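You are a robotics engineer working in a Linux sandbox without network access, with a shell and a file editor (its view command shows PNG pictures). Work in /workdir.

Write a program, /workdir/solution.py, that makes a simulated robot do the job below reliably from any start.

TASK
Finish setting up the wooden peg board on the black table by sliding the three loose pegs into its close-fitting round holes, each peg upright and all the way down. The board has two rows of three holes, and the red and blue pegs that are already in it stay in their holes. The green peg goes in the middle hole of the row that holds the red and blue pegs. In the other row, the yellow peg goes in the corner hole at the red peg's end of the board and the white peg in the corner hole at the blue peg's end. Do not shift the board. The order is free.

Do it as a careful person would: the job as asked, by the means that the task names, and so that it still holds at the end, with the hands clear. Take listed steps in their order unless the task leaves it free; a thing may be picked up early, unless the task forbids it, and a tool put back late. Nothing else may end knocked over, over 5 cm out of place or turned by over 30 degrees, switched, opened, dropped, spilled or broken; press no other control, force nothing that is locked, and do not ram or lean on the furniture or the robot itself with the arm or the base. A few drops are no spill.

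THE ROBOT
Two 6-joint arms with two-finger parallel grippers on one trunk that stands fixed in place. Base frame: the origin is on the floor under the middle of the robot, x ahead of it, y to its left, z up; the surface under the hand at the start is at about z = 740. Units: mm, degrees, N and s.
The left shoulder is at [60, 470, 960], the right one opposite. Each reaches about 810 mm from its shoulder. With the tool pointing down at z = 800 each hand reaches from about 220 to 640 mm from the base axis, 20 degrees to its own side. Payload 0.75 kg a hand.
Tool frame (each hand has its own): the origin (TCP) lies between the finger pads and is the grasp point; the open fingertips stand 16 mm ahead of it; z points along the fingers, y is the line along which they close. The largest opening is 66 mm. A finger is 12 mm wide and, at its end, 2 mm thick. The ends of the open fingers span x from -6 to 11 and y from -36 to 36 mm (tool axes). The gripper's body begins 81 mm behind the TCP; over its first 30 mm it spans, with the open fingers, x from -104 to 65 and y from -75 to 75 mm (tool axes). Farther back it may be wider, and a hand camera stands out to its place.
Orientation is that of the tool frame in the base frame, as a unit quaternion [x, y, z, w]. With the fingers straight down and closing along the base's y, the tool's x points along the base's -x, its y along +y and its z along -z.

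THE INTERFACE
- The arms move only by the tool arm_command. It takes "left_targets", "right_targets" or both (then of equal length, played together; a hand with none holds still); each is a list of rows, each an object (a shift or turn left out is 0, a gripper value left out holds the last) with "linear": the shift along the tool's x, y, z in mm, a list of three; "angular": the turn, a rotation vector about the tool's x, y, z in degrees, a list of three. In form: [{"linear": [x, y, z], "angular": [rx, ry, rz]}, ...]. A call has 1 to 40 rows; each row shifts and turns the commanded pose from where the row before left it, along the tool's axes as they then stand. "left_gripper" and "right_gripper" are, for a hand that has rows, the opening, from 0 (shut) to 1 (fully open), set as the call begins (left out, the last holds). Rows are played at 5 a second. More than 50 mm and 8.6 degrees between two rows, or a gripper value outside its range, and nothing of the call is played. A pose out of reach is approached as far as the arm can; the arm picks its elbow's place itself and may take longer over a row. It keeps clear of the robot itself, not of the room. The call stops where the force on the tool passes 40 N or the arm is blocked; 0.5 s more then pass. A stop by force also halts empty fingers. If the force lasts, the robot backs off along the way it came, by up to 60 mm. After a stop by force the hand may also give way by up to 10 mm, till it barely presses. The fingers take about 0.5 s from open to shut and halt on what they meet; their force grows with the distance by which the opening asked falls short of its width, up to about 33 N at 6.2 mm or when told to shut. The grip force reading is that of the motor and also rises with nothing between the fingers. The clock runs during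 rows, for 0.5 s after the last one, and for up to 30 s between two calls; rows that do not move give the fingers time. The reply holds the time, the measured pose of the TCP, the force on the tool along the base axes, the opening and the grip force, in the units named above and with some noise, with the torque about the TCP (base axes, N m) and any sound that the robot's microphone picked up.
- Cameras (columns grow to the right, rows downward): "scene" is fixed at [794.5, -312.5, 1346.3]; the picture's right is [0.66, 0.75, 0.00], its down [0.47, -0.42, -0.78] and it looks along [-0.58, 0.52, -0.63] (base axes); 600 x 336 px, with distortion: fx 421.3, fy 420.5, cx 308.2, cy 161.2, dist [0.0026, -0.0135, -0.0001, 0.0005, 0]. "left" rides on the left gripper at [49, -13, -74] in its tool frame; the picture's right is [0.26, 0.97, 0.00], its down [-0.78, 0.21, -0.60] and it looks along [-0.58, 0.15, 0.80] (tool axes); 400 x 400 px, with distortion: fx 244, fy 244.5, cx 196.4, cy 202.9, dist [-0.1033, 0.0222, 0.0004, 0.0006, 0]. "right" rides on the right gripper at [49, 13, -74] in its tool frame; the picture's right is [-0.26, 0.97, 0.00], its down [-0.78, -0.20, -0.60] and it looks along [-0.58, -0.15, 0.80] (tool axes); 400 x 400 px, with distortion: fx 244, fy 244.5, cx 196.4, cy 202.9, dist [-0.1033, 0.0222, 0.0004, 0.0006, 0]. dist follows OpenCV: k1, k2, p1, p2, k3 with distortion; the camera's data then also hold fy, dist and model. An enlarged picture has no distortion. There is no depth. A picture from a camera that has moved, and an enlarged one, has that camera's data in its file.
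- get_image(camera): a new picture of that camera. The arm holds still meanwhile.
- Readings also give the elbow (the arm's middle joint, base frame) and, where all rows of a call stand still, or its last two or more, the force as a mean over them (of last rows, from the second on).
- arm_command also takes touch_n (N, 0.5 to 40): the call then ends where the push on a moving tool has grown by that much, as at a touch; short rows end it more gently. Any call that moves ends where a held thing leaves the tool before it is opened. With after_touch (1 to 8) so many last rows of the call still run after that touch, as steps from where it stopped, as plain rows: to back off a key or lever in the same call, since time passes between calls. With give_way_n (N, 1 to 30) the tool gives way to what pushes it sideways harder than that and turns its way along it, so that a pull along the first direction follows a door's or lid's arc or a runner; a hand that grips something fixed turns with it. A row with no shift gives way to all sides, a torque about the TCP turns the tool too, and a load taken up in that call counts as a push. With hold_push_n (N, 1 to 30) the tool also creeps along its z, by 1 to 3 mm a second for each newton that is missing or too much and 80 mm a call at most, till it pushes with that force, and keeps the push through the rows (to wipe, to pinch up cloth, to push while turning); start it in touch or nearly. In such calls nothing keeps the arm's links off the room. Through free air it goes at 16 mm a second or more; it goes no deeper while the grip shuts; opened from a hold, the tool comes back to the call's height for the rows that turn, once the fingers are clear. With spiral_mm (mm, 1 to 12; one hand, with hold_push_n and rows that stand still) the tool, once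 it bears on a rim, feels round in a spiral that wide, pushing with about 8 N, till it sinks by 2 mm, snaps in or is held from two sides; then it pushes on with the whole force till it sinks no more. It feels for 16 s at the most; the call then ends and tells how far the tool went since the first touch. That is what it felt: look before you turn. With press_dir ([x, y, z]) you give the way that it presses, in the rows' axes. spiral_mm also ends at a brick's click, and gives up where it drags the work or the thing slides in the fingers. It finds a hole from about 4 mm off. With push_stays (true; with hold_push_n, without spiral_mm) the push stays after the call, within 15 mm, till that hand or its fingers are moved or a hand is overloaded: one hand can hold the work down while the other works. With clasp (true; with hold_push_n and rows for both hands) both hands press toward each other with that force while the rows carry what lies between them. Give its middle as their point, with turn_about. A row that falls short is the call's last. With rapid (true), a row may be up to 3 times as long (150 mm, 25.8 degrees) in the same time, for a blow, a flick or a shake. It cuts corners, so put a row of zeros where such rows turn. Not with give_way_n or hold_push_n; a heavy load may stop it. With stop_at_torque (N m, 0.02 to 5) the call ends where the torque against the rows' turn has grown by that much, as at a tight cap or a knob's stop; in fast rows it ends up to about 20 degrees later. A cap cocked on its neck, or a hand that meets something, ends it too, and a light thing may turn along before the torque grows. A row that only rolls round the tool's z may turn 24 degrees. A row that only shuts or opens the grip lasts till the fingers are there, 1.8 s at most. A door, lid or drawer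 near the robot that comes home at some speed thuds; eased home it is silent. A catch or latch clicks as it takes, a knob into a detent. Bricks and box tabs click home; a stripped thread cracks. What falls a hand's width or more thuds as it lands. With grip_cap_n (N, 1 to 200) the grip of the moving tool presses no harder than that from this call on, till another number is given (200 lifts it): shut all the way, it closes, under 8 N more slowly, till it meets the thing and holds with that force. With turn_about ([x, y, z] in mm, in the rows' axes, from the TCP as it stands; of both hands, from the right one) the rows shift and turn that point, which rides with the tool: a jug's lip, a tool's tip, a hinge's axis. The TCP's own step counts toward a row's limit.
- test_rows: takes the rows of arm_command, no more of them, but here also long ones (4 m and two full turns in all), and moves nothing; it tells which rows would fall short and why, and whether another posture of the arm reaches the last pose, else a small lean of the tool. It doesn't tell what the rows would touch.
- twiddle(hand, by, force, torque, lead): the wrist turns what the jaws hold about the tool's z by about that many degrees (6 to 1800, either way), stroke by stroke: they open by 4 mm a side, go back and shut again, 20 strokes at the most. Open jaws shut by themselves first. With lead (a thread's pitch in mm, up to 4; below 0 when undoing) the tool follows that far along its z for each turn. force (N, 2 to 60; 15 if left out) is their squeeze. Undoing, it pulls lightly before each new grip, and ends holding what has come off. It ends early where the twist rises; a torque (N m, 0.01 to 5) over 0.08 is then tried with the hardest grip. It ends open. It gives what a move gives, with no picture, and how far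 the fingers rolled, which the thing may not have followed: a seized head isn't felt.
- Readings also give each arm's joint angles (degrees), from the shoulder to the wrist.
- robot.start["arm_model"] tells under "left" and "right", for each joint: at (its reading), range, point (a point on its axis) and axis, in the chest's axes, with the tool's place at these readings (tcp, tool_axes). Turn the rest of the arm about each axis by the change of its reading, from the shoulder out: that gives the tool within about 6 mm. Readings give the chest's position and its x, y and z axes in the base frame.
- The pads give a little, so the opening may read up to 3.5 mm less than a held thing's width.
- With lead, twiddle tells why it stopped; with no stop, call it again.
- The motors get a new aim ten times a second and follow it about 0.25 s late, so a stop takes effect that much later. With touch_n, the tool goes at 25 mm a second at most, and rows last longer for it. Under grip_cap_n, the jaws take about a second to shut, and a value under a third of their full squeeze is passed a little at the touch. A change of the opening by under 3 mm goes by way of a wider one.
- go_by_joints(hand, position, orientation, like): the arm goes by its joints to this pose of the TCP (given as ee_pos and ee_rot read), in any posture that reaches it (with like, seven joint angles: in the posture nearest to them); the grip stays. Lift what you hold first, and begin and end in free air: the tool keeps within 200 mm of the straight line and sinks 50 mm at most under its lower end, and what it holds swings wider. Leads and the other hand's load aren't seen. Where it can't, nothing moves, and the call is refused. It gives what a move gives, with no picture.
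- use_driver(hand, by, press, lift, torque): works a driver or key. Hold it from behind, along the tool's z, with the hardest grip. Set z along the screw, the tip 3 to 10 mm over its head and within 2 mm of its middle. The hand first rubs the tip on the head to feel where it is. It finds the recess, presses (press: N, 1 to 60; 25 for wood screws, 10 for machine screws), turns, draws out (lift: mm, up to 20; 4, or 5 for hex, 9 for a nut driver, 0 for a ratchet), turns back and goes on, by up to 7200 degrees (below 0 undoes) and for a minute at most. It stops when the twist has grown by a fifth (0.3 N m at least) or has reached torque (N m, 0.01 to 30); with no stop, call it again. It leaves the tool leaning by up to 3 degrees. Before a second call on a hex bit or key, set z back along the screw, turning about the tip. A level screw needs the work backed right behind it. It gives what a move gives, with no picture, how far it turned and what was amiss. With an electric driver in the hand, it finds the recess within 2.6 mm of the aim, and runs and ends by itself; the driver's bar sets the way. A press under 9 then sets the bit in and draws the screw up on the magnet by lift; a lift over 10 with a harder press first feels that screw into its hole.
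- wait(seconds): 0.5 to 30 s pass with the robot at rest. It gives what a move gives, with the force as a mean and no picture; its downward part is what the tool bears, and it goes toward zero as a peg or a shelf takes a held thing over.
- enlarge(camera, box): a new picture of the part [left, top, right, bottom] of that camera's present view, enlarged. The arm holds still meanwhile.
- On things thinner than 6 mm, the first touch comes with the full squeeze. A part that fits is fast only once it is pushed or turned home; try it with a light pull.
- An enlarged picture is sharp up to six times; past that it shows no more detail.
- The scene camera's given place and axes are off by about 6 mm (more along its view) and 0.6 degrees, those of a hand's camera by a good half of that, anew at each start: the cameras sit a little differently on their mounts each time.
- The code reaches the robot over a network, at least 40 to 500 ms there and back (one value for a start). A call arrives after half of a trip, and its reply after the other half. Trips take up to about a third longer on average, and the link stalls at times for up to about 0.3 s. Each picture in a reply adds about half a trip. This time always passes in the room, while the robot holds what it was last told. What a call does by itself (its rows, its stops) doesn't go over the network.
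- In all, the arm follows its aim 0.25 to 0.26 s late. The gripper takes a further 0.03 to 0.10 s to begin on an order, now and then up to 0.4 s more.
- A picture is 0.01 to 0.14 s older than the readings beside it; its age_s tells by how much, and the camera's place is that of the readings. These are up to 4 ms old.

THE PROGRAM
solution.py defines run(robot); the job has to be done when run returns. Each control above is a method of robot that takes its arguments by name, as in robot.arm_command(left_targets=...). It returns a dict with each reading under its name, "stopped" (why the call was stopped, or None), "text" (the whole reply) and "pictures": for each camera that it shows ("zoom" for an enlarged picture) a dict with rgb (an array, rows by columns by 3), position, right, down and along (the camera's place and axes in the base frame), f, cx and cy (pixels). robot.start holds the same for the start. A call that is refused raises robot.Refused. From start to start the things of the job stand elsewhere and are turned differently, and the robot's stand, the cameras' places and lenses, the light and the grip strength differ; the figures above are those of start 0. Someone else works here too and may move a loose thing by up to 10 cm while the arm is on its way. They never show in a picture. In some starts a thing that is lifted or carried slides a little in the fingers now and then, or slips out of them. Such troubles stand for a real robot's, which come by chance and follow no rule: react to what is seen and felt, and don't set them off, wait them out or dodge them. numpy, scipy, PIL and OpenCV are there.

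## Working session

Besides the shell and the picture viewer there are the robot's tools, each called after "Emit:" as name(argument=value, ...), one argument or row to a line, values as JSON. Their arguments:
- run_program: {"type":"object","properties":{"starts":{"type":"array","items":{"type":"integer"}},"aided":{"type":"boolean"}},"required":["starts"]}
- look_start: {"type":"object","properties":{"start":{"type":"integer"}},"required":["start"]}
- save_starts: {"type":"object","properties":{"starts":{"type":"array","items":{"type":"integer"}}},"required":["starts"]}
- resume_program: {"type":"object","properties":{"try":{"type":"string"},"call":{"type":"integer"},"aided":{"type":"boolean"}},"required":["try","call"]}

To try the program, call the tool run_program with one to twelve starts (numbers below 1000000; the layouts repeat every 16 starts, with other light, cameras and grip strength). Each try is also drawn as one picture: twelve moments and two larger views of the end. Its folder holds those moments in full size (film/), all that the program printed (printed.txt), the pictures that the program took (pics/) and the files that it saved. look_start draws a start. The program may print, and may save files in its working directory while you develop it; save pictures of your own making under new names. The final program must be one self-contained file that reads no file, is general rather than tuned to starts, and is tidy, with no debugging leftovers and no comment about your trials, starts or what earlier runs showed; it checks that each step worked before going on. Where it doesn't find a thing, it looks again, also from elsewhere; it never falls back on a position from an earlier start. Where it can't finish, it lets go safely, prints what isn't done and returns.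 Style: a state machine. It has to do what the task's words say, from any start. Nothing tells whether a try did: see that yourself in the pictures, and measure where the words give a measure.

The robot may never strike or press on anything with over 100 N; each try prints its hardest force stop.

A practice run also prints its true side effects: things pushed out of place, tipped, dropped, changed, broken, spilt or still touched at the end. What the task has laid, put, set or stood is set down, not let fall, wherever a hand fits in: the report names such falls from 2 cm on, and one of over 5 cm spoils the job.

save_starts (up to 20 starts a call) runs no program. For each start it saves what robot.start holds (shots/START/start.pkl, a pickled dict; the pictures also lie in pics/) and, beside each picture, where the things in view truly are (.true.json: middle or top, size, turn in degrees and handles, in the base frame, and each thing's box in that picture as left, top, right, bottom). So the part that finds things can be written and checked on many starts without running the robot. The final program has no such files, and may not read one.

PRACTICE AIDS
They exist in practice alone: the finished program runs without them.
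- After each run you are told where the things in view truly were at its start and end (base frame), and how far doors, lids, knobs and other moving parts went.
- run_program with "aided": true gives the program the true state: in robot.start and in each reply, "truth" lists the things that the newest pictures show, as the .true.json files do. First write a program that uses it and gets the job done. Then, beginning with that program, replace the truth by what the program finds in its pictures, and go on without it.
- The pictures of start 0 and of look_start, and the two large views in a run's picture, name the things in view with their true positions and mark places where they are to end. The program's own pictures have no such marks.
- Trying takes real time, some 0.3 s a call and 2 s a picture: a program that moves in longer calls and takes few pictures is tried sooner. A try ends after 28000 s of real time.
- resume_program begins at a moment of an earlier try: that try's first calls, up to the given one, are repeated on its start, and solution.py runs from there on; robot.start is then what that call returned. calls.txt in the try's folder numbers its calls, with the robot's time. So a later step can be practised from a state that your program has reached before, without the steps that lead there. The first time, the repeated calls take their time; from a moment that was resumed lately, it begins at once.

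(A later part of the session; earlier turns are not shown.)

```bash
cd /workdir; cat build.sh; wc -l src/*.py; cat src/0_head.py src/1_vision.py
```

```text
#!/bin/bash
cd /workdir
if [ "$1" = final ]; then cat src/*.py > solution.py; else cat src/*.py dev/tail.py $2 > solution.py; fi
python3 -m py_compile solution.py && wc -l solution.py; rm -rf __pycache__
  177 src/0_head.py
  431 src/1_vision.py
  230 src/2_arm.py
  115 src/3_layout.py
  460 src/4_job.py
 1413 total
"""Slide the green, yellow and white pegs into their holes in the peg board.

The scene camera gives a rough map. The hand cameras then fit the outlines of peg and board, which
shows where the hand truly is, and the arm closes the rest with small joint steps. Job is the state
machine. Lengths are in mm, angles in degrees, poses are 4 x 4 matrices.
"""
import itertools

import cv2
import numpy as np
from numpy.linalg import inv, norm
from scipy.sparse.csgraph import shortest_path
from scipy.spatial.transform import Rotation

ORIGIN, UP = np.zeros(3), np.array([0.0, 0.0, 1.0])
TABLE_Z = 740.0

# A peg's frame lies in the middle of its foot, z along the peg.
PEG_RADIUS, PEG_LENGTH, PEG_CHAMFER = 9.5, 60.0, 0.7

# The board's frame lies in the middle of its top, x toward the row of the red and blue pegs.
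BOARD_HALF, BOARD_HEIGHT, BOARD_BEVEL = np.array([50.0, 75.0]), 26.0, 1.0
HOLE_RADIUS, HOLE_DEPTH, HOLE_PITCH = 10.4, 20.0, 48.0
HOLE_OF = {"red": (1, 1), "green": (1, 0), "blue": (1, -1),
           "yellow": (-1, 1), "spare": (-1, 0), "white": (-1, -1)}
WEDGES = [(tilt, 100 / tilt) for tilt in range(11, 22)]  # tilts and depths at which a peg can stick in a hole
FIXED, LOOSE = ("red", "blue"), ("green", "white", "yellow")

# A finger in the tool frame, y counted outward from its pad: the corners of the edges that the hand
# camera sees, those edges (from, to, samples), and the corners of its bulk.
FINGER_CORNERS = np.array([[7.8, 0.7, 18.0], [-1.6, -0.1, 15.9], [-20.4, 5.2, -34.3], [13.4, 15.1, -11.6],
                           [1.8, 1.8, -2.1], [-17.9, 7.4, -55.2], [4.8, 2.8, -14.5]])
FINGER_EDGES = ((1, 2, 32), (0, 1, 8), (0, 3, 32), (4, 5, 24), (4, 6, 16))
FINGER_BULK = np.array([[7.8, 0.7, 18.0], [-1.6, -0.1, 15.9], [-30.0, 7.5, -60.0], [20.0, 32.0, -45.0],
                        [24.0, 4.0, -45.0], [-30.0, 38.0, -60.0]])
PINCH = np.array([2.0, 0.0, 8.0])
FULL_OPENING, PICK_OPENING, PLACE_OPENING = 66.0, 42.0, 31.0
FIRM_GRIP, LIGHT_GRIP = 200.0, 4.0

WORK_AREA = np.array([[190.0, -520.0], [720.0, 520.0]])
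SHELF_EDGE = np.array([195.0, 835.0])
HOLD_HEIGHT, ROUTE_GAP, LEAST_SPARE_REACH = 41.0, 40.0, 16.0
HOVER_GAP, CROSSING_GAP, ENTRY_DEPTH, HOME_DEPTH = 7.5, 0.8, 7.0, 14.0
BOARD_Z = TABLE_Z + BOARD_HEIGHT
CARRY_Z, TURNING_Z, FREE_Z = BOARD_Z + 18.0, 870.0, 880.0
MOST_STATES, MOST_MISHAPS, MOST_SURVEYS, MOST_APPROACHES = 220, 15, 9, 9

# Angles between the fingers and a held peg: to put it into its hole, to stand it on the table from where it
# stood or from where it lay, and to lay it elsewhere.
LEANS, SHIFTING_LEANS = (10, 15, 20, 25, 30, 35), (15, 30, 45)
RAISING_LEANS, LAYING_LEANS = (55, 65), (80, 105, 125)


# ---------------------------------------------------------------- geometry

def unit(v):
    return v / norm(v, axis=-1, keepdims=True)


def pose(rotation=None, position=(0, 0, 0)):
    result = np.eye(4)
    if rotation is not None:
        result[:3, :3] = rotation
    result[:3, 3] = position
    return result


def shifted(frame, by):
    return pose(position=by) @ frame


def apply(frame, points):
    return points @ frame[:3, :3].T + frame[:3, 3]


def turn(vector):
    return cv2.Rodrigues(np.radians(np.array(vector, float)))[0]


def turn_vector(rotation):
    return Rotation.from_matrix(rotation).as_rotvec(degrees=True)


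def squared_up(columns):
    """The rotation whose axes are nearest to these."""
    return Rotation.from_matrix(np.column_stack(columns)).as_matrix()


def difference(goal, frame, point=ORIGIN):
    """The shift of a frame's point and the turn that bring it to the goal, in base axes."""
    return np.append(apply(goal, point) - apply(frame, point), turn_vector(goal[:3, :3] @ frame[:3, :3].T))


def turn_onto(a, b):
    """The smallest rotation that takes direction a to direction b."""
    return Rotation.align_vectors([b], [a])[0].as_matrix()


def angle_between(a, b):
    return np.degrees(np.arccos(np.clip(unit(a) @ unit(b), -1, 1)))


def wrapped(degrees):
    return (degrees + 180) % 360 - 180


def heading(degrees):
    return np.array([np.cos(np.radians(degrees)), np.sin(np.radians(degrees)), 0.0])


def bearing(vector):
    return np.degrees(np.arctan2(vector[1], vector[0]))


def ring(radius, count, z=0.0):
    return np.array([radius * heading(a) + z * UP for a in np.arange(count) * 360 / count])


def grid(*axes):
    return np.stack(np.meshgrid(*axes, indexing="ij"), -1).reshape(-1, len(axes))


def span(reach, step):
    return np.arange(-reach, reach + step / 2, step)


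def tool_rotation(azimuth, lean):
    """Fingers down and leaning toward the azimuth, closing across it, the hand camera behind them."""
    z = np.sin(np.radians(lean)) * heading(azimuth) - np.cos(np.radians(lean)) * UP
    y = heading(azimuth + 90)
    return np.column_stack([np.cross(y, z), y, z])


def placing(rotation, point, at):
    """The pose of that rotation which brings one of its points to a place."""
    return pose(rotation, at - rotation @ point)


def peg_body(start=0.0):
    slim = PEG_RADIUS - PEG_CHAMFER
    return np.vstack([ring(slim, 48, start), ring(PEG_RADIUS, 48, start + PEG_CHAMFER),
                      ring(PEG_RADIUS, 48, PEG_LENGTH - PEG_CHAMFER), ring(slim, 48, PEG_LENGTH)])


PEG, SEATED_PEG = peg_body(), peg_body(HOLE_DEPTH)
PEG_MIDDLE, PEG_HOLD = UP * PEG_LENGTH / 2, UP * HOLD_HEIGHT
BOARD = np.vstack([grid([-1, 1], [-1, 1], [-1, 1]) * ([*BOARD_HALF, BOARD_HEIGHT / 2] - BOARD_BEVEL * (1 - face))
                   for face in np.eye(3)]) - BOARD_HEIGHT / 2 * UP
FINGER_POINTS = np.vstack([np.linspace(a, b, 8) for a, b in itertools.combinations(FINGER_BULK, 2)])
PALM_POINTS = grid(np.linspace(-104, 65, 13), np.linspace(-75, 75, 11), [-81, -111])


class Board:
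    """The board's pose, and the side (+1 or -1 along its y) on which the red peg stands."""

    def __init__(self, frame, red_side):
        self.frame, self.red_side = frame, red_side

    def moved(self, frame):
        return Board(frame, self.red_side)

    def hole(self, name):
        """The middle of a hole's rim, in the board's frame."""
        row, column = HOLE_OF[name]
        return HOLE_PITCH * np.array([row / 2, column * self.red_side, 0.0])

    def mouth(self, name):
        return apply(self.frame, self.hole(name))

    def seat(self, name):
        """The pose of a peg that is all the way down in that hole."""
        return self.frame @ pose(position=self.hole(name) - HOLE_DEPTH * UP)

    def distance(self, points):
        """How far points lie outside the board's outline."""
        local = np.abs(apply(inv(self.frame), points)[..., :2])
        return norm(np.maximum(local - BOARD_HALF, 0), axis=-1)


# ---------------------------------------------------------------- vision

SPECK = np.ones((3, 3), np.uint8)
EDGE_NOISE, WHITENESS = 1.0, 2.7


class View:
    """A picture with its camera. A hand's view also has its tool pose and the fingers' opening."""

    def __init__(self, picture):
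        self.rgb = picture["rgb"]
        self.smooth = cv2.GaussianBlur(self.rgb.astype(np.float32), (0, 0), 0.7)
        self.size = np.array(self.rgb.shape[1::-1])
        self.focal = np.array([picture["f"], picture.get("fy", picture["f"])], float)
        self.centre = np.array([picture["cx"], picture["cy"]], float)
        self.distortion = np.array(picture.get("dist", np.zeros(5)), float)
        self.camera = pose(squared_up([picture[axis] for axis in ("right", "down", "along")]), picture["position"])
        self.tool, self.opening = None, None
        self.masks, self.lightness = self._colour_masks()

    def _colour_masks(self):
        """A mask for each colour, and how many times lighter each pixel is than the ground around it."""
        hue, saturation, value = cv2.split(cv2.cvtColor(self.smooth, cv2.COLOR_RGB2HSV))
        yellowness = (self.smooth[..., 1] - self.smooth[..., 2]) / np.maximum(value, 1)
        dull = (saturation < 0.25) & (value < 130)
        table = np.median(self.smooth[dull], axis=0) + 1 if dull.any() else np.full(3, 50.0)
        balanced = cv2.cvtColor((self.smooth / table).astype(np.float32), cv2.COLOR_RGB2HSV)[..., 1]
        grey = np.minimum(saturation, balanced)
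        lit = value > 30
        yellow = lit & (hue > 36) & (hue < 70) & (yellowness > np.interp(hue, [42, 50], [0.37, 0.31]))
        pale = grey < np.interp(value, [150, 235], [0.3, 0.16])
        ground = np.maximum(cv2.morphologyEx(value * pale, cv2.MORPH_OPEN, np.ones((71, 71), np.uint8)), table.max())
        timber = lit & (hue > 18) & (hue < 64) & ~pale & ~yellow
        glow = np.percentile(value[timber], 80) if timber.any() else 255
        return {"red": lit & ((hue < 16) | (hue > 345)) & (saturation > 0.35),
                "green": lit & (hue > 70) & (hue < 165) & (saturation > np.interp(value, [110, 190], [0.27, 0.18])),
                "blue": lit & (hue > 195) & (hue < 240) & (saturation > 0.3),
                "yellow": yellow,
                "white": cv2.morphologyEx(np.uint8(pale & (value > 1.45 * ground)), cv2.MORPH_OPEN, SPECK) > 0,
                "wood": timber & (value > 0.6 * glow) | pale & (value > 200)}, value / ground

    def patches(self, colour):
        """(mask, middle) of each patch of a colour. White is also cut at higher levels, to part it from grey."""
        for level in (0, 2.0, 2.8) if colour == "white" else (0,):
            mask = cv2.morphologyEx(np.uint8(self.masks[colour] & (self.lightness > level)), cv2.MORPH_CLOSE, SPECK)
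            count, labels, stats, centres = cv2.connectedComponentsWithStats(mask)
            for label in np.flatnonzero(stats[1:, cv2.CC_STAT_AREA] > 25) + 1:
                patch = labels == label
                if colour != "white" or np.percentile(self.lightness[patch], 95) > WHITENESS:
                    yield patch, centres[label]

    def project(self, points):
        local = apply(inv(self.camera), points)
        depth = np.maximum(local[..., 2], 1.0)
        x, y = local[..., 0] / depth, local[..., 1] / depth
        k1, k2, p1, p2, k3 = self.distortion
        r = np.minimum(x * x + y * y, 2.5)
        gain = 1 + r * (k1 + r * (k2 + r * k3))
        bent = np.stack([x * gain + 2 * p1 * x * y + p2 * (r + 2 * x * x),
                         y * gain + 2 * p2 * x * y + p1 * (r + 2 * y * y)], -1)
        return bent * self.focal + self.centre

    def point_at(self, pixel, z):
        """Where the ray through a pixel meets the level z, or None."""
        plain = ((pixel - self.centre) / self.focal).reshape(1, 1, 2)
        ray = self.camera[:3, :3] @ [*cv2.undistortPoints(plain, np.eye(3), self.distortion).ravel(), 1]
        if ray[2] > -0.15:
            return None
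        return self.camera[:3, 3] + ray * (z - self.camera[2, 3]) / ray[2]

    def scale_at(self, point):
        """Pixels per mm."""
        return self.focal[0] / max(apply(inv(self.camera), point)[2], 1.0)

    def contains(self, pixels):
        return np.all((pixels > 2) & (pixels < self.size - 3), axis=-1)

    def sample(self, image, pixels):
        pixels = np.atleast_2d(pixels.astype(np.float32))
        flat = pixels.ndim == 2
        values = cv2.remap(image.astype(np.float32, copy=False), pixels[None] if flat else pixels, None,
                           cv2.INTER_LINEAR, borderMode=cv2.BORDER_REPLICATE)
        return values[0] if flat else values

    def normals(self, points, tangents):
        """The pixels of points on a curve, and the curve's normals there."""
        pixels = self.project(points)
        along = unit(self.project(points + 0.1 * unit(tangents)) - pixels)
        return pixels, along[:, ::-1] * [1, -1]

    def outline(self, corners, spacing):
        """Points and tangents on the outline of a convex body, about `spacing` mm apart."""
        local = apply(inv(self.camera), corners)
        flat = local[:, :2] / np.maximum(local[:, 2:], 1.0)
        loop = cv2.convexHull(flat.astype(np.float32), returnPoints=False).ravel()
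        loop = np.append(loop, loop[0])
        run = np.append(0, np.cumsum(norm(np.diff(corners[loop], axis=0), axis=1)))
        at = np.arange(0, run[-1], spacing)
        side = np.searchsorted(run, at, side="right") - 1
        tangents = corners[loop[side + 1]] - corners[loop[side]]
        share = (at - run[side]) / (run[side + 1] - run[side])
        return corners[loop[side]] + share[:, None] * tangents, tangents

    def cover(self, bodies, margin=0):
        """The pixels that convex bodies cover."""
        mask = np.zeros(self.rgb.shape[:2], np.uint8)
        for corners in bodies:
            polygon = np.clip(self.project(self.outline(corners, 1.0)[0]), -2000, 2000)
            cv2.fillPoly(mask, [np.round(polygon * 8).astype(np.int32)], 1, shift=3)
        return cv2.dilate(mask, np.ones((2 * margin + 1,) * 2, np.uint8)) > 0

    def finger_parts(self, corners):
        """Finger corners, placed on both fingers."""
        if self.tool is None:
            return []
        return [apply(self.tool, (corners + [0, self.opening / 2, 0]) * [1, side, 1]) for side in (1, -1)]

    def hidden(self, bodies=(), margin=3):
        return self.cover([*self.finger_parts(FINGER_BULK), *bodies], margin)


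def find_mount_error(view):
    """How far the hand camera sits from its stated place (tool axes), judged by the fingers' edges."""
    points, tangents = [], []
    for corners in view.finger_parts(FINGER_CORNERS):
        for a, b, count in FINGER_EDGES:
            share = (np.arange(count)[:, None] + 0.5) / count
            points.append(corners[a] + share * (corners[b] - corners[a]))
            tangents.append(np.tile(corners[b] - corners[a], (count, 1)))
    points = np.vstack(points)
    normals = view.normals(points, np.vstack(tangents))[1]
    shade = np.log(view.smooth.mean(axis=2) + 10)
    slope = np.dstack([cv2.Sobel(shade, -1, 1, 0), cv2.Sobel(shade, -1, 0, 1)]) / 8

    def scores(errors):
        pixels = view.project(points - errors[:, None])
        contrast = (view.sample(slope, pixels) * normals).sum(-1) * view.contains(pixels)
        return np.abs(np.clip(contrast, -0.03, 0.03).reshape(len(errors), -1, 8).mean(2)).mean(1)

    best = np.zeros(3)
    for reach, step in ((9.0, 0.6), (0.8, 0.2)):
        across = span(reach, step)
        errors = best + grid(across, across, span(1.7 * reach, 2.5 * step)) @ view.camera[:3, :3].T
        best = errors[np.concatenate([scores(part) for part in np.array_split(errors, 20)]).argmax()]
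    return view.tool[:3, :3].T @ best


def find_pegs(view, colour, level=TABLE_Z, seated=False):
    """Patches of a colour that have a peg's size and shape: (match, pose) for each way that a peg could
    stand or lie on that level, the best first."""
< truncated lines 341-353 >
...       for rotation, height in postures:
            aim = centre
            for _ in range(2):
                middle = view.point_at(aim, level + height)
                if middle is None:
                    break
                frame = placing(rotation, PEG_MIDDLE, middle)
                shape = view.cover([apply(frame, body)]) & visible
                if not shape.any():
                    break
                aim = aim + centre - np.argwhere(shape).mean(0)[::-1]
            else:
                fits.append(((shape & patch).sum() / (shape | patch).sum(), frame))
        found += [fit for fit in fits if fit[0] > 0.2]
    return sorted(found, key=lambda fit: -fit[0])


def steepest(profiles, offsets):
    """Where each profile peaks, finer than its samples, and how high."""
    rows = np.arange(len(profiles))
    top = np.clip(profiles.argmax(1), 1, profiles.shape[1] - 2)
    before, peak, after = (profiles[rows, top + k] for k in (-1, 0, 1))
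    rest = np.clip(0.5 * (before - after) / np.minimum(before - 2 * peak + after, -1e-6), -1, 1)
    return offsets[top] + rest * (offsets[1] - offsets[0]), peak


def edge_profiles(view, image, pixels, normals, reach):
    """How the image changes along the normals, within `reach` of the pixels."""
    offsets = span(np.ceil(reach) + 0.5, 0.5)
    values = view.sample(image, pixels[:, None] + offsets[:, None] * normals[:, None])
    return values[:, 2:] - values[:, :-2], offsets[1:-1]


def fit_pose(view, frame, points, normals, targets, weights, tolerance, prior):
    """Move a frame till its points lie on the edges found. The prior is (a pose, a point of it, how far
    that may be off in mm and degrees). Returns the frame with the misses, in pixels."""
    anchor, point, doubt = prior
    stiffness = np.repeat(EDGE_NOISE / np.array(doubt), 3) ** 2

    def stepped(step):
        pivot = apply(frame, point)
        return placing(turn(step[3:]), pivot, pivot + step[:3]) @ frame

    def misses(step):
        return ((view.project(apply(stepped(step), points)) - targets) * normals).sum(1)

    for _ in range(3):
        miss = misses(np.zeros(6))
        slopes = np.column_stack([(misses(0.01 * axis) - miss) / 0.01 for axis in np.eye(6)])
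        trust = weights / (1 + (miss / tolerance) ** 2) ** 2
        pull = stiffness * difference(anchor, frame, point) - slopes.T @ (trust * miss)
        frame = stepped(np.linalg.solve(slopes.T @ (slopes * trust[:, None]) + np.diag(stiffness), pull))
    return frame, misses(np.zeros(6))


def peg_edges(view, frame, start):
    """Points, tangents and weights, in the peg's frame, of the edges that the camera sees from `start` mm
    up: the two sides, the rim of an end that faces it, and the near arc of one that faces away."""
    eye = apply(inv(frame), view.camera[:3, 3])
    distance, edges = norm(eye[:2]), []
    half = np.degrees(np.arccos(PEG_RADIUS / distance)) if distance > 1.5 * PEG_RADIUS else 0
    inset = PEG_CHAMFER / 2
    for z, faces in ((inset, eye[2] < 0), (PEG_LENGTH - inset, eye[2] > PEG_LENGTH)):
        for angle in np.arange(-176, 180, 8):
            outward, near = heading(bearing(eye) + angle), abs(angle) < half
            if z > start and (faces or near):
                edges.append(((PEG_RADIUS - inset) * outward + z * UP, np.cross(UP, outward), 0.4 if faces and near else 1))
    for angle, z in itertools.product((-half, half) if half else (), np.arange(start + 2, PEG_LENGTH - 1, 2.2)):
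        edges.append((PEG_RADIUS * heading(bearing(eye) + angle) + z * UP, UP, 1))
    return [np.array(part, float) for part in zip(*edges)]


def variants(frame, pivot, shifts, turns):
    """The frame shifted in each of these ways, and then turned about the pivot in each of those."""
    moved = np.tile(frame, (len(shifts), 1, 1))
    moved[:, :3, 3] += shifts
    return np.vstack([placing(turn(vector), pivot, pivot) @ moved for vector in turns])


def around(view, frame, reach):
    """Poses near that of a peg which stands or lies on something."""
    centre = apply(frame, PEG_MIDDLE)
    across = span(reach, 1.2 / view.scale_at(centre))
    sight = (view.camera[:3, 3] - centre) / (view.camera[2, 3] - centre[2])
    shifts = grid(across, across, span(reach, reach / 2)) @ np.array([[1, 0, 0], [0, 1, 0], sight])
    return variants(frame, centre, shifts, np.outer([0] if frame[2, 2] > 0.7 else span(9, 3), UP))


def in_fingers(view, frame, slip, swing):
    """Poses that a held peg takes as it slips and swings between the fingers."""
    closing = view.tool[:3, 1]
    shifts = grid(span(slip, 0.8), span(1.2, 0.6)) @ np.array([frame[:3, 2], closing])
    return variants(frame, apply(view.tool, PINCH), shifts, np.outer(span(swing, 1.75), closing))


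def fit_peg(view, colour, frame, trials, doubt, others=(), start=0.0):
    """The best of the trial poses around `frame`, refined on the peg's edges. Returns it with the share
    of the edges that agrees."""
    shade = np.log(view.smooth + 20)
    clear = 1 - view.hidden(others).astype(np.float32)
    facing = PEG_RADIUS * heading(bearing(apply(inv(frame), view.camera[:3, 3])))
    front = np.vstack([facing + np.outer(np.linspace(start + 2, PEG_LENGTH - 4, 14), UP), ring(6, 10, PEG_LENGTH)])
    points, tangents, weights = peg_edges(view, frame, start)
    normals = view.normals(apply(frame, points), tangents @ frame[:3, :3].T)[1]

    def seen(poses, local):
        pixels = view.project(local @ poses[:, :3, :3].transpose(0, 2, 1) + poses[:, None, :3, 3])
        return pixels, view.contains(pixels) * view.sample(clear, pixels)

    def colouring(poses):
        pixels, shown = seen(poses, front)
        return (view.sample(view.masks[colour], pixels) * shown).sum(1) / (shown.sum(1) + 1)

    def scores(poses):
        pixels, shown = seen(poses, points)
        contrast = norm(view.sample(shade, pixels + normals) - view.sample(shade, pixels - normals), axis=-1)
        edges = ((np.minimum(contrast / 0.3, 1) - 0.4) * shown * weights).mean(1)
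        return edges + 0.5 * colouring(poses) - 0.002 * norm(poses[:, :3, 3] - frame[:3, 3], axis=1)

    parts = np.array_split(trials, 1 + len(trials) // 2000)
    frame = trials[np.concatenate([scores(part) for part in parts]).argmax()]
    prior = (frame, PEG_HOLD, doubt)
    for search in (3, 2, 1, 2):
        points, tangents, weights = peg_edges(view, frame, start)
        pixels, normals = view.normals(apply(frame, points), tangents @ frame[:3, :3].T)
        weights = weights * seen(frame[None], points)[1][0]
        change, offsets = edge_profiles(view, view.smooth, pixels, normals, search)
        offset, strength = steepest(norm(change, axis=2), offsets)
        sharp = strength > 2 + 0.03 * view.sample(view.smooth, pixels).mean(1)
        frame, miss = fit_pose(view, frame, points, normals, pixels + offset[:, None] * normals, weights * sharp,
                               max(search / 3, 0.6), prior)
    agreement = weights @ (sharp & (np.abs(miss) < 0.7)) / max(weights.sum(), 0.3 * len(weights))
    return frame, agreement * min(1, 2 * colouring(frame[None])[0])


def in_front(view, bodies, frame):
    """The bodies that are nearer to the camera than a peg."""
    eye = view.camera[:2, 3]
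    return [body for body in bodies if norm(body.mean(0)[:2] - eye) < norm(apply(frame, PEG_MIDDLE)[:2] - eye)]


def standing_bodies(board, filled):
    return [apply(board.seat(name), SEATED_PEG) for name in filled]


def match_board(view, board, filled, others=(), reach=36.0):
    """Shift and turn the board till its colours match the picture. Returns it with the match (at most 1)."""
    holes = np.array([board.hole(name) for name in HOLE_OF])
    top = grid(span(45, 9), span(70, 10), [0.0])
    top = top[norm(top[:, None] - holes, axis=2).min(1) > HOLE_RADIUS + 3]
    spot = np.vstack([np.zeros(3), ring(6, 9)])
    pits = np.vstack([board.hole(name) + spot for name in HOLE_OF if name not in filled])
    border = np.vstack([grid([-55, 55], span(70, 7), [0, -BOARD_HEIGHT]),
                        grid(span(49, 7), [-80, 80], [0, -BOARD_HEIGHT])])
    around = view.project(apply(board.frame, border))
    border = border[view.sample(view.cover([apply(board.frame, BOARD)], 1), around) < 0.5]
    hidden = view.hidden(others)
    behind_pegs = view.cover(standing_bodies(board, filled), 1)
    wood = np.where(hidden, 0, 2.0 * view.masks["wood"] - 1).astype(np.float32)
    tests = []
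    for points, image in ((top, wood), (pits, -2 * wood), (border, -wood)):
        tests.append((points[view.sample(behind_pegs, view.project(apply(board.frame, points))) < 0.5], image))
    for name in FIXED:
        tests.append((board.hole(name) + grid([0], [0], np.arange(8, 40, 4)), 3.0 * view.masks[name]))
    tests = [(points, image.astype(np.float32)) for points, image in tests if len(points)]

    def scores(frame, shifts):
        total, possible = 0.0, 0.0
        for points, image in tests:
            pixels = view.project(apply(frame, points) + shifts[:, None])
            shown = view.contains(pixels) * (1 - view.sample(hidden, pixels))
            total = total + (view.sample(image, pixels) * shown).sum(1)
            possible = possible + shown.sum(1) * np.abs(image).max()
        return total, possible

    frame, match = board.frame, 0.0
    for extent, step, rise, yaw in ((reach, 4.0, 8.0, 6.0), (4.5, 1.5, 3.0, 2.0)):
        shifts = grid(span(extent, step), span(extent, step), span(rise, rise))
        trials = []
        for angle in span(yaw, yaw):
            turned = frame @ pose(turn(angle * UP))
            total, possible = scores(turned, shifts)
            quality = total / (possible + 40)
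            trials.append((quality.max(), shifted(turned, shifts[quality.argmax()])))
        match, frame = max(trials, key=lambda trial: trial[0])
    return board.moved(frame), match


def find_board(view, filled):
    """The board anywhere in the picture, by way of its red and blue pegs, or None."""
    reds, blues = (find_pegs(view, colour, BOARD_Z, seated=True)[:3] for colour in FIXED)
    best, best_match = None, 0.45
    for (_, red), (_, blue), side in itertools.product(reds, blues, (1, -1)):
        row = red[:3, 3] - blue[:3, 3]
        if abs(norm(row) - 2 * HOLE_PITCH) > 20:
            continue
        rotation = turn((bearing(side * row) - 90) * UP)
        middle = (red[:3, 3] + blue[:3, 3]) / 2 + HOLE_DEPTH * UP
        guess = Board(placing(rotation, np.array([HOLE_PITCH / 2, 0, 0]), middle), side)
        board, match = match_board(view, guess, filled, reach=8.0)
        if match > best_match:
            best, best_match = board, match
    if best is None:
        return None
    centre = view.point_at(view.project(best.frame[:3, 3]), BOARD_Z)
    return best.moved(pose(best.frame[:3, :3], centre))


def board_edges(view, board, filled, fine):
    """Points, tangents and weights, in the board's frame, of its outline and of the rims of its open holes, and
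    how many pixels farther in the top face begins. A fine fit takes those creases as edges of their own.
    All edges run with the darker side on the left."""
    circle, to_board = ring(1, 48), inv(board.frame)
    edges = [(board.hole(name) + HOLE_RADIUS * circle, np.cross(UP, circle), np.ones(48), np.zeros(48))
             for name in HOLE_OF if name not in filled]
    points, tangents = view.outline(apply(board.frame, BOARD), 2.5)
    points, tangents = apply(to_board, points), tangents @ to_board[:3, :3].T
    creases = np.column_stack([np.clip(points[:, :2], BOARD_BEVEL / 2 - BOARD_HALF, BOARD_HALF - BOARD_BEVEL / 2),
                               np.full(len(points), -BOARD_BEVEL / 2)])
    pixels, normals = view.normals(apply(board.frame, points), tangents @ board.frame[:3, :3].T)
    width = ((pixels - view.project(apply(board.frame, creases))) * normals).sum(1)
    if fine:
        edges.append((points, tangents, 0.6 * ((width > 4.5) | (width < 1.5)), 0 * width))
        edges.append((creases, tangents, 0.3 * (width > 4.5), 0 * width))
    else:
        edges.append((points, tangents, np.full(len(points), 0.6), width))
    return [np.concatenate(part) for part in zip(*edges)]


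def fit_board(view, board, filled, others, doubt):
    """Refine the board's pose on its edges. Returns it with the share of them that agrees."""
    brightness, shade = view.smooth[..., :2].mean(axis=2), 60 * np.log(view.smooth[..., 0] + 10)
    prior = (board.frame, ORIGIN, doubt)
    scale = min(view.scale_at(board.frame[:3, 3]), view.focal[0] / 100)
    for reach in (4, 4, 2.5, 1.5, 0, 0):
        search, image = max(scale * reach, 2), shade if reach else brightness
        points, tangents, weights, width = board_edges(view, board, filled, fine=not reach)
        pixels, normals = view.normals(apply(board.frame, points), tangents @ board.frame[:3, :3].T)
        hidden = view.hidden([*standing_bodies(board, filled), *others], int(search / 2) + 2)
        weights = weights * view.contains(pixels) * (view.sample(hidden, pixels) < 0.5)
        outer, offsets = edge_profiles(view, image, pixels, normals, search)
        inner = edge_profiles(view, image, pixels - width[:, None] * normals, normals, search)[0]
        offset, strength = steepest(-(outer + inner) / 2, offsets)
        frame, miss = fit_pose(view, board.frame, points, normals, pixels + offset[:, None] * normals,
                               weights * (strength > 5), max(search / 2.5, 0.7), prior)
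        board = board.moved(frame)
    return board, weights @ ((strength > 5) & (np.abs(miss) < 1.0)) / max(weights.sum(), 50)


def peg_in_hole(view, board, hole, colour, filled):
    """The pose of that peg if the view shows it in that hole, all the way down or wedged askew, or None."""
    seat, mask = board.seat(hole), view.masks[colour]
    if mask[view.cover([apply(seat, SEATED_PEG)])].sum() < 100 * view.scale_at(seat[:3, 3]) ** 2:
        return None
    home = [shifted(seat, shift) for shift in grid(span(2.4, 0.8), span(2.4, 0.8), [0])]
    wedged = [placing(turn(tilt * axis), depth * UP, board.mouth(hole))
              for (tilt, depth), axis in itertools.product(WEDGES, ring(1, 60))]
    others = in_front(view, standing_bodies(board, [name for name in filled if name != hole]), seat)
    expected, fits = colour == hole and hole in filled, []
    for trials, bonus in ((home, 0.2 if expected else 0.05), (wedged, 0.0)):
        frame, agreement = fit_peg(view, colour, seat, np.array(trials), (1.5, 2.0), others, HOLE_DEPTH)
        body = [apply(frame, peg_body(BOARD_Z - frame[2, 3]))]
        shape, border = view.cover(body), view.cover(body, 12) & ~view.cover(body, 2)
        share, spill = (mask[part].sum() / max(shape.sum(), 1) for part in (shape, border))
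        if share > 0.4 and spill < 0.15 or expected and share > 0.25:
            fits.append((bonus + agreement + share - 2 * spill, frame))
    return max(fits, key=lambda fit: fit[0])[1] if fits else None
```

```bash
cd /workdir; cat src/2_arm.py src/3_layout.py
```

```text
# ---------------------------------------------------------------- arm

class Interrupted(Exception):
    """A move was refused or stopped."""


class Chain:
    """One arm's kinematics: waist, shoulder, elbow, forearm roll, wrist pitch and wrist roll."""

    JOINTS = [0, 1, 3, 4, 5, 6]
    WEIGHTS = np.array([1.0, 1.0, 1.0, 0.5, 0.5, 0.5])

    def __init__(self, start, side):
        model = start["arm_model"][side]
        chest = pose(squared_up(start["chest axes"]), start["chest position"])
        self.rest = np.array(model["at"])[self.JOINTS]
        self.limits = np.array(model["range"])[self.JOINTS]
        self.points = apply(chest, np.array(model["point"])[self.JOINTS])
        self.axes = unit(np.array(model["axis"])[self.JOINTS] @ chest[:3, :3].T)
        self.tool = chest @ pose(squared_up(model["tool_axes"]), model["tcp"])
        self.shoulder, elbow, self.wrist = self.points[[1, 2, 4]]
        self.length = norm(elbow - self.shoulder) + norm(self.wrist - elbow)
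        self.wrist_in_tool = apply(inv(self.tool), self.wrist)

    def forward(self, joints, point=ORIGIN):
        """The tool's pose, and how one of its points shifts and it turns for a degree of each joint."""
        frame, axes, pivots = np.eye(4), np.zeros((6, 3)), np.zeros((6, 3))
        for i, change in enumerate(joints - self.rest):
            axes[i], pivots[i] = frame[:3, :3] @ self.axes[i], apply(frame, self.points[i])
            frame = frame @ placing(turn(change * self.axes[i]), self.points[i], self.points[i])
        tool = frame @ self.tool
        return tool, np.hstack([np.radians(np.cross(axes, apply(tool, point) - pivots)), axes]).T

    def solve(self, tool, joints, point=None, free=1):
        """The joint angles for a pose, sought from `joints` on. Where only some joints are free, the
        place of the point counts for more than the turn."""
        point = self.wrist_in_tool if point is None else point
        for _ in range(30):
            here, slopes = self.forward(joints, point)
            slopes, error = self.WEIGHTS[:, None] * slopes * free, self.WEIGHTS * difference(tool, here, point)
            step = np.linalg.solve(slopes.T @ slopes + 1e-3 * np.eye(6), slopes.T @ error)
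            joints = joints + step * 25 / max(np.abs(step).max(), 25)
            if norm(step) < 0.003:
                break
        return joints

    def spare_reach(self, tool):
        return self.length - norm(apply(tool, self.wrist_in_tool) - self.shoulder)

    def within_reach(self, tool):
        """That pose, drawn toward the shoulder if it is too far out."""
        inward = unit(self.shoulder - apply(tool, self.wrist_in_tool))
        return shifted(tool, max(LEAST_SPARE_REACH - self.spare_reach(tool), 0) * inward)

    def posture(self, tool):
        """Joint angles for a pose, with the wrist well bent and no joint near its limit, or None."""
        if self.spare_reach(tool) < 2:
            return None
        swing = bearing(apply(tool, self.wrist_in_tool) - self.shoulder) - bearing(self.wrist - self.shoulder)
        waist = self.rest[0] + wrapped(swing)
        joints = self.solve(tool, np.array([waist, 35, 50, 0, 80, wrapped(waist - bearing(tool[:3, 1]) + 90)]))
        joints[[3, 5]] = wrapped(joints[[3, 5]])
        inside = np.all((joints > self.limits[:, 0] + 4) & (joints < self.limits[:, 1] - 4))
        reached = norm(difference(tool, self.forward(joints)[0])) < 0.5
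        return joints if inside and reached and joints[4] > 20 and abs(joints[3]) < 120 else None


class Arm:
    """An arm whose soft joints stick and trail their aim, and whose hand truly points a few degrees off
    its reading. Poses given to it and taken from it are the corrected ones."""

    TRAIL = np.array([0.2, 1.25, 0.35, 0.15, 0.2, 0.3])
    SAG = np.array([0.0, -0.5, 0.0, 0.0, 0.0, 0.0])
    MOST_BIAS = 1.2
    LEAST_STEP = np.array([0.12, 0.35, 0.4, 0.0, 0.0, 0.5])
    SHOULDER, WRIST = np.arange(6) == 1, np.isin(np.arange(6), (3, 4))
    SHAKE = np.outer([1.5, -1.3, 1.1, -0.9, 0.75, -0.6, 0.5, -0.4, 0.3, -0.2, 0], [0, 0, 0, 0.7, 1, 0])
    STILL = {"linear": [0.0, 0.0, 0.0]}

    def __init__(self, robot, side):
        self.robot, self.side = robot, side
        self.chain = Chain(robot.start, side)
        self.twist, self.rise = np.eye(4), 0.0
        self._read(robot.start)
        self.aim, self.bias, self.trail, self.squeeze = self.chain.rest, self.SAG, self.TRAIL, FIRM_GRIP
        view = View(robot.start["pictures"][side])
        view.tool, view.opening = self.reading, FULL_OPENING
        self.stated_mount = inv(self.reading) @ view.camera
        self.mount = shifted(self.stated_mount, find_mount_error(view))

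    def _read(self, reply):
        rotation = Rotation.from_quat(reply[f"{self.side}_ee_rot"]).as_matrix()
        self.reading = pose(rotation, reply[f"{self.side}_ee_pos"])
        self.joints = np.array(reply[f"{self.side}_joint angles"])[Chain.JOINTS]
        self.opening = reply[f"{self.side}_grip_width"]

    def corrected(self, reading):
        return shifted(reading @ self.twist, self.rise * UP)

    def as_read(self, tool):
        return shifted(tool, -self.rise * UP) @ inv(self.twist)

    @property
    def tool(self):
        return self.corrected(self.reading)

    def look(self):
        view = View(self.robot.get_image(camera=self.side)["pictures"][self.side])
        view.tool, view.opening = self.corrected(view.camera @ inv(self.stated_mount)), self.opening
        view.camera = view.tool @ self.mount
        return view

    def level(self, view, frame, z):
        """Learn the hand's error from a frame in the view that truly is upright and at height z.
        Corrects the view, and returns the corrected frame."""
        reading, seen = self.as_read(view.tool), inv(view.tool) @ frame
        rotation = turn_onto(frame[:3, 2], UP) @ view.tool[:3, :3]
        self.twist = pose(squared_up((reading[:3, :3].T @ rotation).T))
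        self.rise += z - (self.corrected(reading) @ seen)[2, 3]
        view.tool = self.corrected(reading)
        view.camera = view.tool @ self.mount
        frame = view.tool @ seen
        return pose(turn(bearing(frame[:3, 0]) * UP), frame[:3, 3])

    def _play(self, aims, still=0, **options):
        """Lead the aim through these joint angles."""
        path = [self.aim]
        for aim in aims:
            change = difference(self.chain.forward(aim)[0], self.chain.forward(path[-1])[0])
            count = int(max(norm(change[:3]) / 42, norm(change[3:]) / 7.2)) + 1
            path += list(np.linspace(path[-1], aim, count + 1)[1:])
        tools = [self.chain.forward(aim)[0] for aim in path]
        if self.chain.spare_reach(tools[-1]) < 3:
            raise Interrupted("the goal is out of reach")
        steps = [inv(a) @ b for a, b in zip(tools, tools[1:])]
        rows = [{"linear": step[:3, 3].tolist(), "angular": turn_vector(step[:3, :3]).tolist()} for step in steps]
        rows += [self.STILL] * still
        for first in range(0, len(rows), 40):
            try:
                reply = self.robot.arm_command(**{f"{self.side}_targets": rows[first:first + 40]},
                                               grip_cap_n=self.squeeze, **options)
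            except self.robot.Refused as refusal:
                raise Interrupted(str(refusal)) from refusal
            self._read(reply)
            if reply["stopped"]:
                self.aim, self.bias = self.joints, self.SAG
                raise Interrupted(reply["stopped"])
            self.aim = path[min(first + 40, len(steps))]

    def _follow(self, path, free):
        """Take the free joints along a path, each aimed ahead by its trail while it moves, and leave them at
        ease. What they miss at the end teaches the bias and the trail."""
        ways = np.clip(np.diff([self.joints, *path], axis=0) / 0.03, -1, 1)
        trails = self.trail * ways
        last = path[-1] + trails[-1]
        aims = np.array([self.joints + 0.7 * trails[0], *(path + trails), last, last, path[-1]])
        self._play(np.where(free, aims + self.bias, self.aim))
        miss = np.clip(path[-1] - self.joints, -1, 1) * free
        self._learn(0.45 * miss)
        self.trail = np.clip(self.trail + 0.2 * miss * ways[-1], 0.5 * self.TRAIL, 1.4 * self.TRAIL)

    def _learn(self, change):
        """The bias is kept small, so that a hand which meets something does not press ever harder."""
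        self.bias = np.clip(self.bias + change, self.SAG - self.MOST_BIAS, self.SAG + self.MOST_BIAS)

    def _modelled(self, goal):
        """The present pose and a goal, both as the kinematic model has them."""
        here = self.chain.forward(self.joints)[0]
        return here, here @ inv(self.reading) @ self.as_read(goal)

    def set_opening(self, width):
        self._play([], still=4, **{f"{self.side}_gripper": min(width / FULL_OPENING, 1.0)})

    def travel(self, goal, point=ORIGIN, stride=25.0):
        """Bring a point of the tool straight to its place in the goal, at about `stride` mm a row."""
        here, goal = self._modelled(goal)
        if self.chain.spare_reach(goal) < 6:
            raise Interrupted("the goal is out of reach")
        last = self.chain.posture(goal)
        last = self.chain.solve(goal, self.joints) if last is None else last
        start, end = apply(here, point), apply(goal, point)
        swing = max(norm(difference(goal, here)[3:]), np.abs(last - self.joints).max())
        count = int(max(norm(end - start) / stride, swing / 4.5)) + 1
        shares = np.sin(np.arange(1, count + 1) / count * np.pi / 2) ** 2
        betweens = self.joints + np.outer(shares, last - self.joints)
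        poses = [placing(self.chain.forward(between)[0][:3, :3], point, start + share * (end - start))
                 for share, between in zip(shares, betweens)]
        path = np.array([self.chain.solve(tool, between) for tool, between in zip(poses, betweens)])
        free = np.abs(path - self.joints).max(0) >= self.LEAST_STEP
        self._follow(np.array([self.chain.solve(tool, np.where(free, joints, self.joints), point, free)
                               for tool, joints in zip(poses, path)]), free)

    def arc(self, point):
        """How far a point goes sideways while the shoulder alone raises it by 1 mm."""
        slope = self.chain.forward(self.joints, point)[1][:3, 1]
        return slope[:2] / slope[2]

    def trim(self, shift, point, slant):
        """Shift a point sideways by the wrist alone, which a fading shake keeps from sticking."""
        slopes = self.chain.forward(self.joints, point)[1] * self.WRIST
        step = np.linalg.lstsq(slopes[:2] - np.outer(slant, slopes[2]), shift, rcond=0.05)[0]
        wanted = self.joints + np.clip(step, -3, 3)
        self._play(np.where(self.WRIST, wanted + self.bias, self.aim) + self.SHAKE)
        self._learn(0.65 * self.WRIST * np.clip(wanted - self.joints, -1, 1))

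    def settle(self, goal, point, across, height, slant=(0, 0)):
        """Correct the pose till the point is that near to the line through its place, upright or slanted."""
        for _ in range(8):
            error = difference(goal, self.tool, point)
            sideways = error[:2] - error[2] * np.array(slant)
            if norm(sideways) > 6 or abs(error[2]) > height or norm(error[3:] * [1, 1, 0.5]) > 2:
                self.travel(goal, point, stride=8)
            elif norm(sideways) > across:
                self.trim(sideways, point, slant)
            else:
                break

    def slide(self, shift, point, free=SHOULDER | WRIST):
        """Move a point nearly straight up or down at a steady pace, with few joints. Returns how far it went."""
        here, before = self.chain.forward(self.joints)[0], apply(self.tool, point)
        steps = np.linspace(ORIGIN, shift, int(norm(shift) / 5.5) + 2)[1:]
        path = np.array([self.chain.solve(shifted(here, step), self.joints, point, free) for step in steps])
        self._follow(path, free)
        return norm(apply(self.tool, point) - before)

    def dip(self, drop, point):
        """Lower a point by the shoulder alone: however that joint lags, the point stays on its arc."""
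        return self.slide(-drop * np.append(self.arc(point), 1), point, self.SHOULDER)


# ---------------------------------------------------------------- what stands where, and how to get at it

def middle(frame):
    return apply(frame, PEG_MIDDLE)


def stands(frame):
    return abs(frame[2, 2]) > 0.7


def resting(frame):
    """A measured peg, set exactly upright or exactly level."""
    if stands(frame):
        return placing(np.eye(3), PEG_MIDDLE, middle(frame))
    return lying(middle(frame), bearing(frame[:3, 2]))


def grip_at(lean):
    """A peg's pose in the tool frame, when it is held near its top by a tool of that lean. A lying peg is
    held nearer to the fingertips, to keep them off the table."""
    pinch = PINCH + 2.5 * UP * (lean >= RAISING_LEANS[0])
    return inv(placing(tool_rotation(0, lean), pinch, PEG_HOLD))


def lying(place, azimuth):
    return placing(tool_rotation(azimuth, 90), PEG_MIDDLE, place)


def other_way_up(frame):
    return frame @ pose(turn([0, 180, 0]), PEG_LENGTH * UP)


class Layout:
    """The board, the pegs in it, and the loose pegs as last seen."""

    def __init__(self):
        self.board, self.seated, self.loose = None, list(FIXED), {}

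    def missing(self):
        return [colour for colour in LOOSE if colour not in self.seated]

    def pegs(self, but=None):
        return ([self.board.seat(name) for name in self.seated]
                + [frame for colour, frame in self.loose.items() if colour != but])

    def level_at(self, point):
        on_board = self.board is not None and self.board.distance(point) == 0
        return BOARD_Z if on_board else TABLE_Z

    def in_order(self, colour):
        """Whether a loose peg stands on the table."""
        return stands(self.loose[colour]) and self.level_at(middle(self.loose[colour])) == TABLE_Z

    def sunk(self, frame):
        """How deep a peg's foot is in the board."""
        depth = BOARD_Z - frame[2, 3]
        return depth if depth > 3 and stands(frame) and self.level_at(frame[:3, 3]) == BOARD_Z else 0.0

    def has_room(self, place, colour):
        """Whether no other peg is in the way of one that is to stand at a place."""
        axes = np.vstack([apply(frame, np.outer(np.linspace(5, 55, 6), UP)) for frame in self.pegs(but=colour)])
        return norm((axes - place)[:, :2], axis=1).min() > 2 * PEG_RADIUS + 3

    def candidates(self, view, colour, least=0.4):
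        """Poses in which the view may show that peg, on the table or on the board, the best first."""
        found = [(match + 0.2 * stands(frame), frame)
                 for level in (TABLE_Z, BOARD_Z) for match, frame in find_pegs(view, colour, level)
                 if match > least and self.level_at(middle(frame)) == level
                 and np.all((WORK_AREA[0] < middle(frame)[:2]) & (middle(frame)[:2] < WORK_AREA[1]))]
        return [frame for _, frame in sorted(found, key=lambda fit: -fit[0])]

    def clearance(self, tool, opening, colour):
        """The gap between a hand and everything but that peg."""
        finger = FINGER_POINTS + [0, opening / 2, 0]
        points = np.vstack([apply(tool, finger), apply(tool, finger * [1, -1, 1]), apply(tool, PALM_POINTS) - 8 * UP])
        if points[:, 2].min() < TABLE_Z - 4:
            return 0.0
        gaps = [norm(np.maximum(points[:, [0, 2]] - SHELF_EDGE, 0), axis=1),
                self.board.distance(points[points[:, 2] < BOARD_Z - 4])]
        for frame in self.pegs(but=colour):
            local = apply(inv(frame), points) - PEG_MIDDLE
            outside = np.column_stack([norm(local[:, :2], axis=1), np.abs(local[:, 2])]) - [PEG_RADIUS, PEG_LENGTH / 2]
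            gaps.append(norm(np.maximum(outside, 0), axis=1))
        return np.concatenate(gaps).min()

    def best_tool(self, chain, colour, frame, grip, opening):
        """The cost and the pose of the best way to hold a peg at `frame` with that grip."""
        options = []
        for spin in range(0, 360, 10 if stands(frame) else 180):
            tool = frame @ pose(turn(spin * UP)) @ inv(grip)
            spare = chain.spare_reach(tool)
            if spare > LEAST_SPARE_REACH and tool[2, 2] < 0:
                gap = self.clearance(tool, opening, colour)
                askew = abs(wrapped(bearing(tool[:3, 1]) - 90 - bearing(tool[:3, 3] - chain.shoulder)))
                if gap > 1.5:
                    options.append((0.15 * max(0, 70 - spare) + max(0, 11 - gap) + 0.06 * askew, tool))
        options.sort(key=lambda option: option[0])
        return next((option for option in options if chain.posture(option[1]) is not None), (np.inf, None))

    def route(self, start, goal, colour):
        """A way for a hanging peg, round the other pegs: its corners, from start to goal."""
        posts = np.array([middle(frame) for frame in self.pegs(but=colour)]) * [1, 1, 0] + goal[2] * UP
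        nodes = np.vstack([start, goal, *(post + ring(1.15 * ROUTE_GAP, 10) for post in posts)])
        share = np.linspace(0, 1, 24)[:, None]
        lines = nodes[:, None, None] + share * (nodes[None, :, None] - nodes[:, None, None])
        gaps = np.min([norm(lines - post, axis=-1) for post in posts], axis=0)
        crowding = (np.maximum(ROUTE_GAP - gaps, 0) ** 2).mean(-1)
        costs = norm(nodes[:, None] - nodes, axis=-1) * (1 + crowding / 10) + 8
        towards = shortest_path(costs, indices=1, return_predecessors=True)[1]
        way = [0]
        while way[-1] != 1:
            way.append(towards[way[-1]])
        return nodes[way]
```

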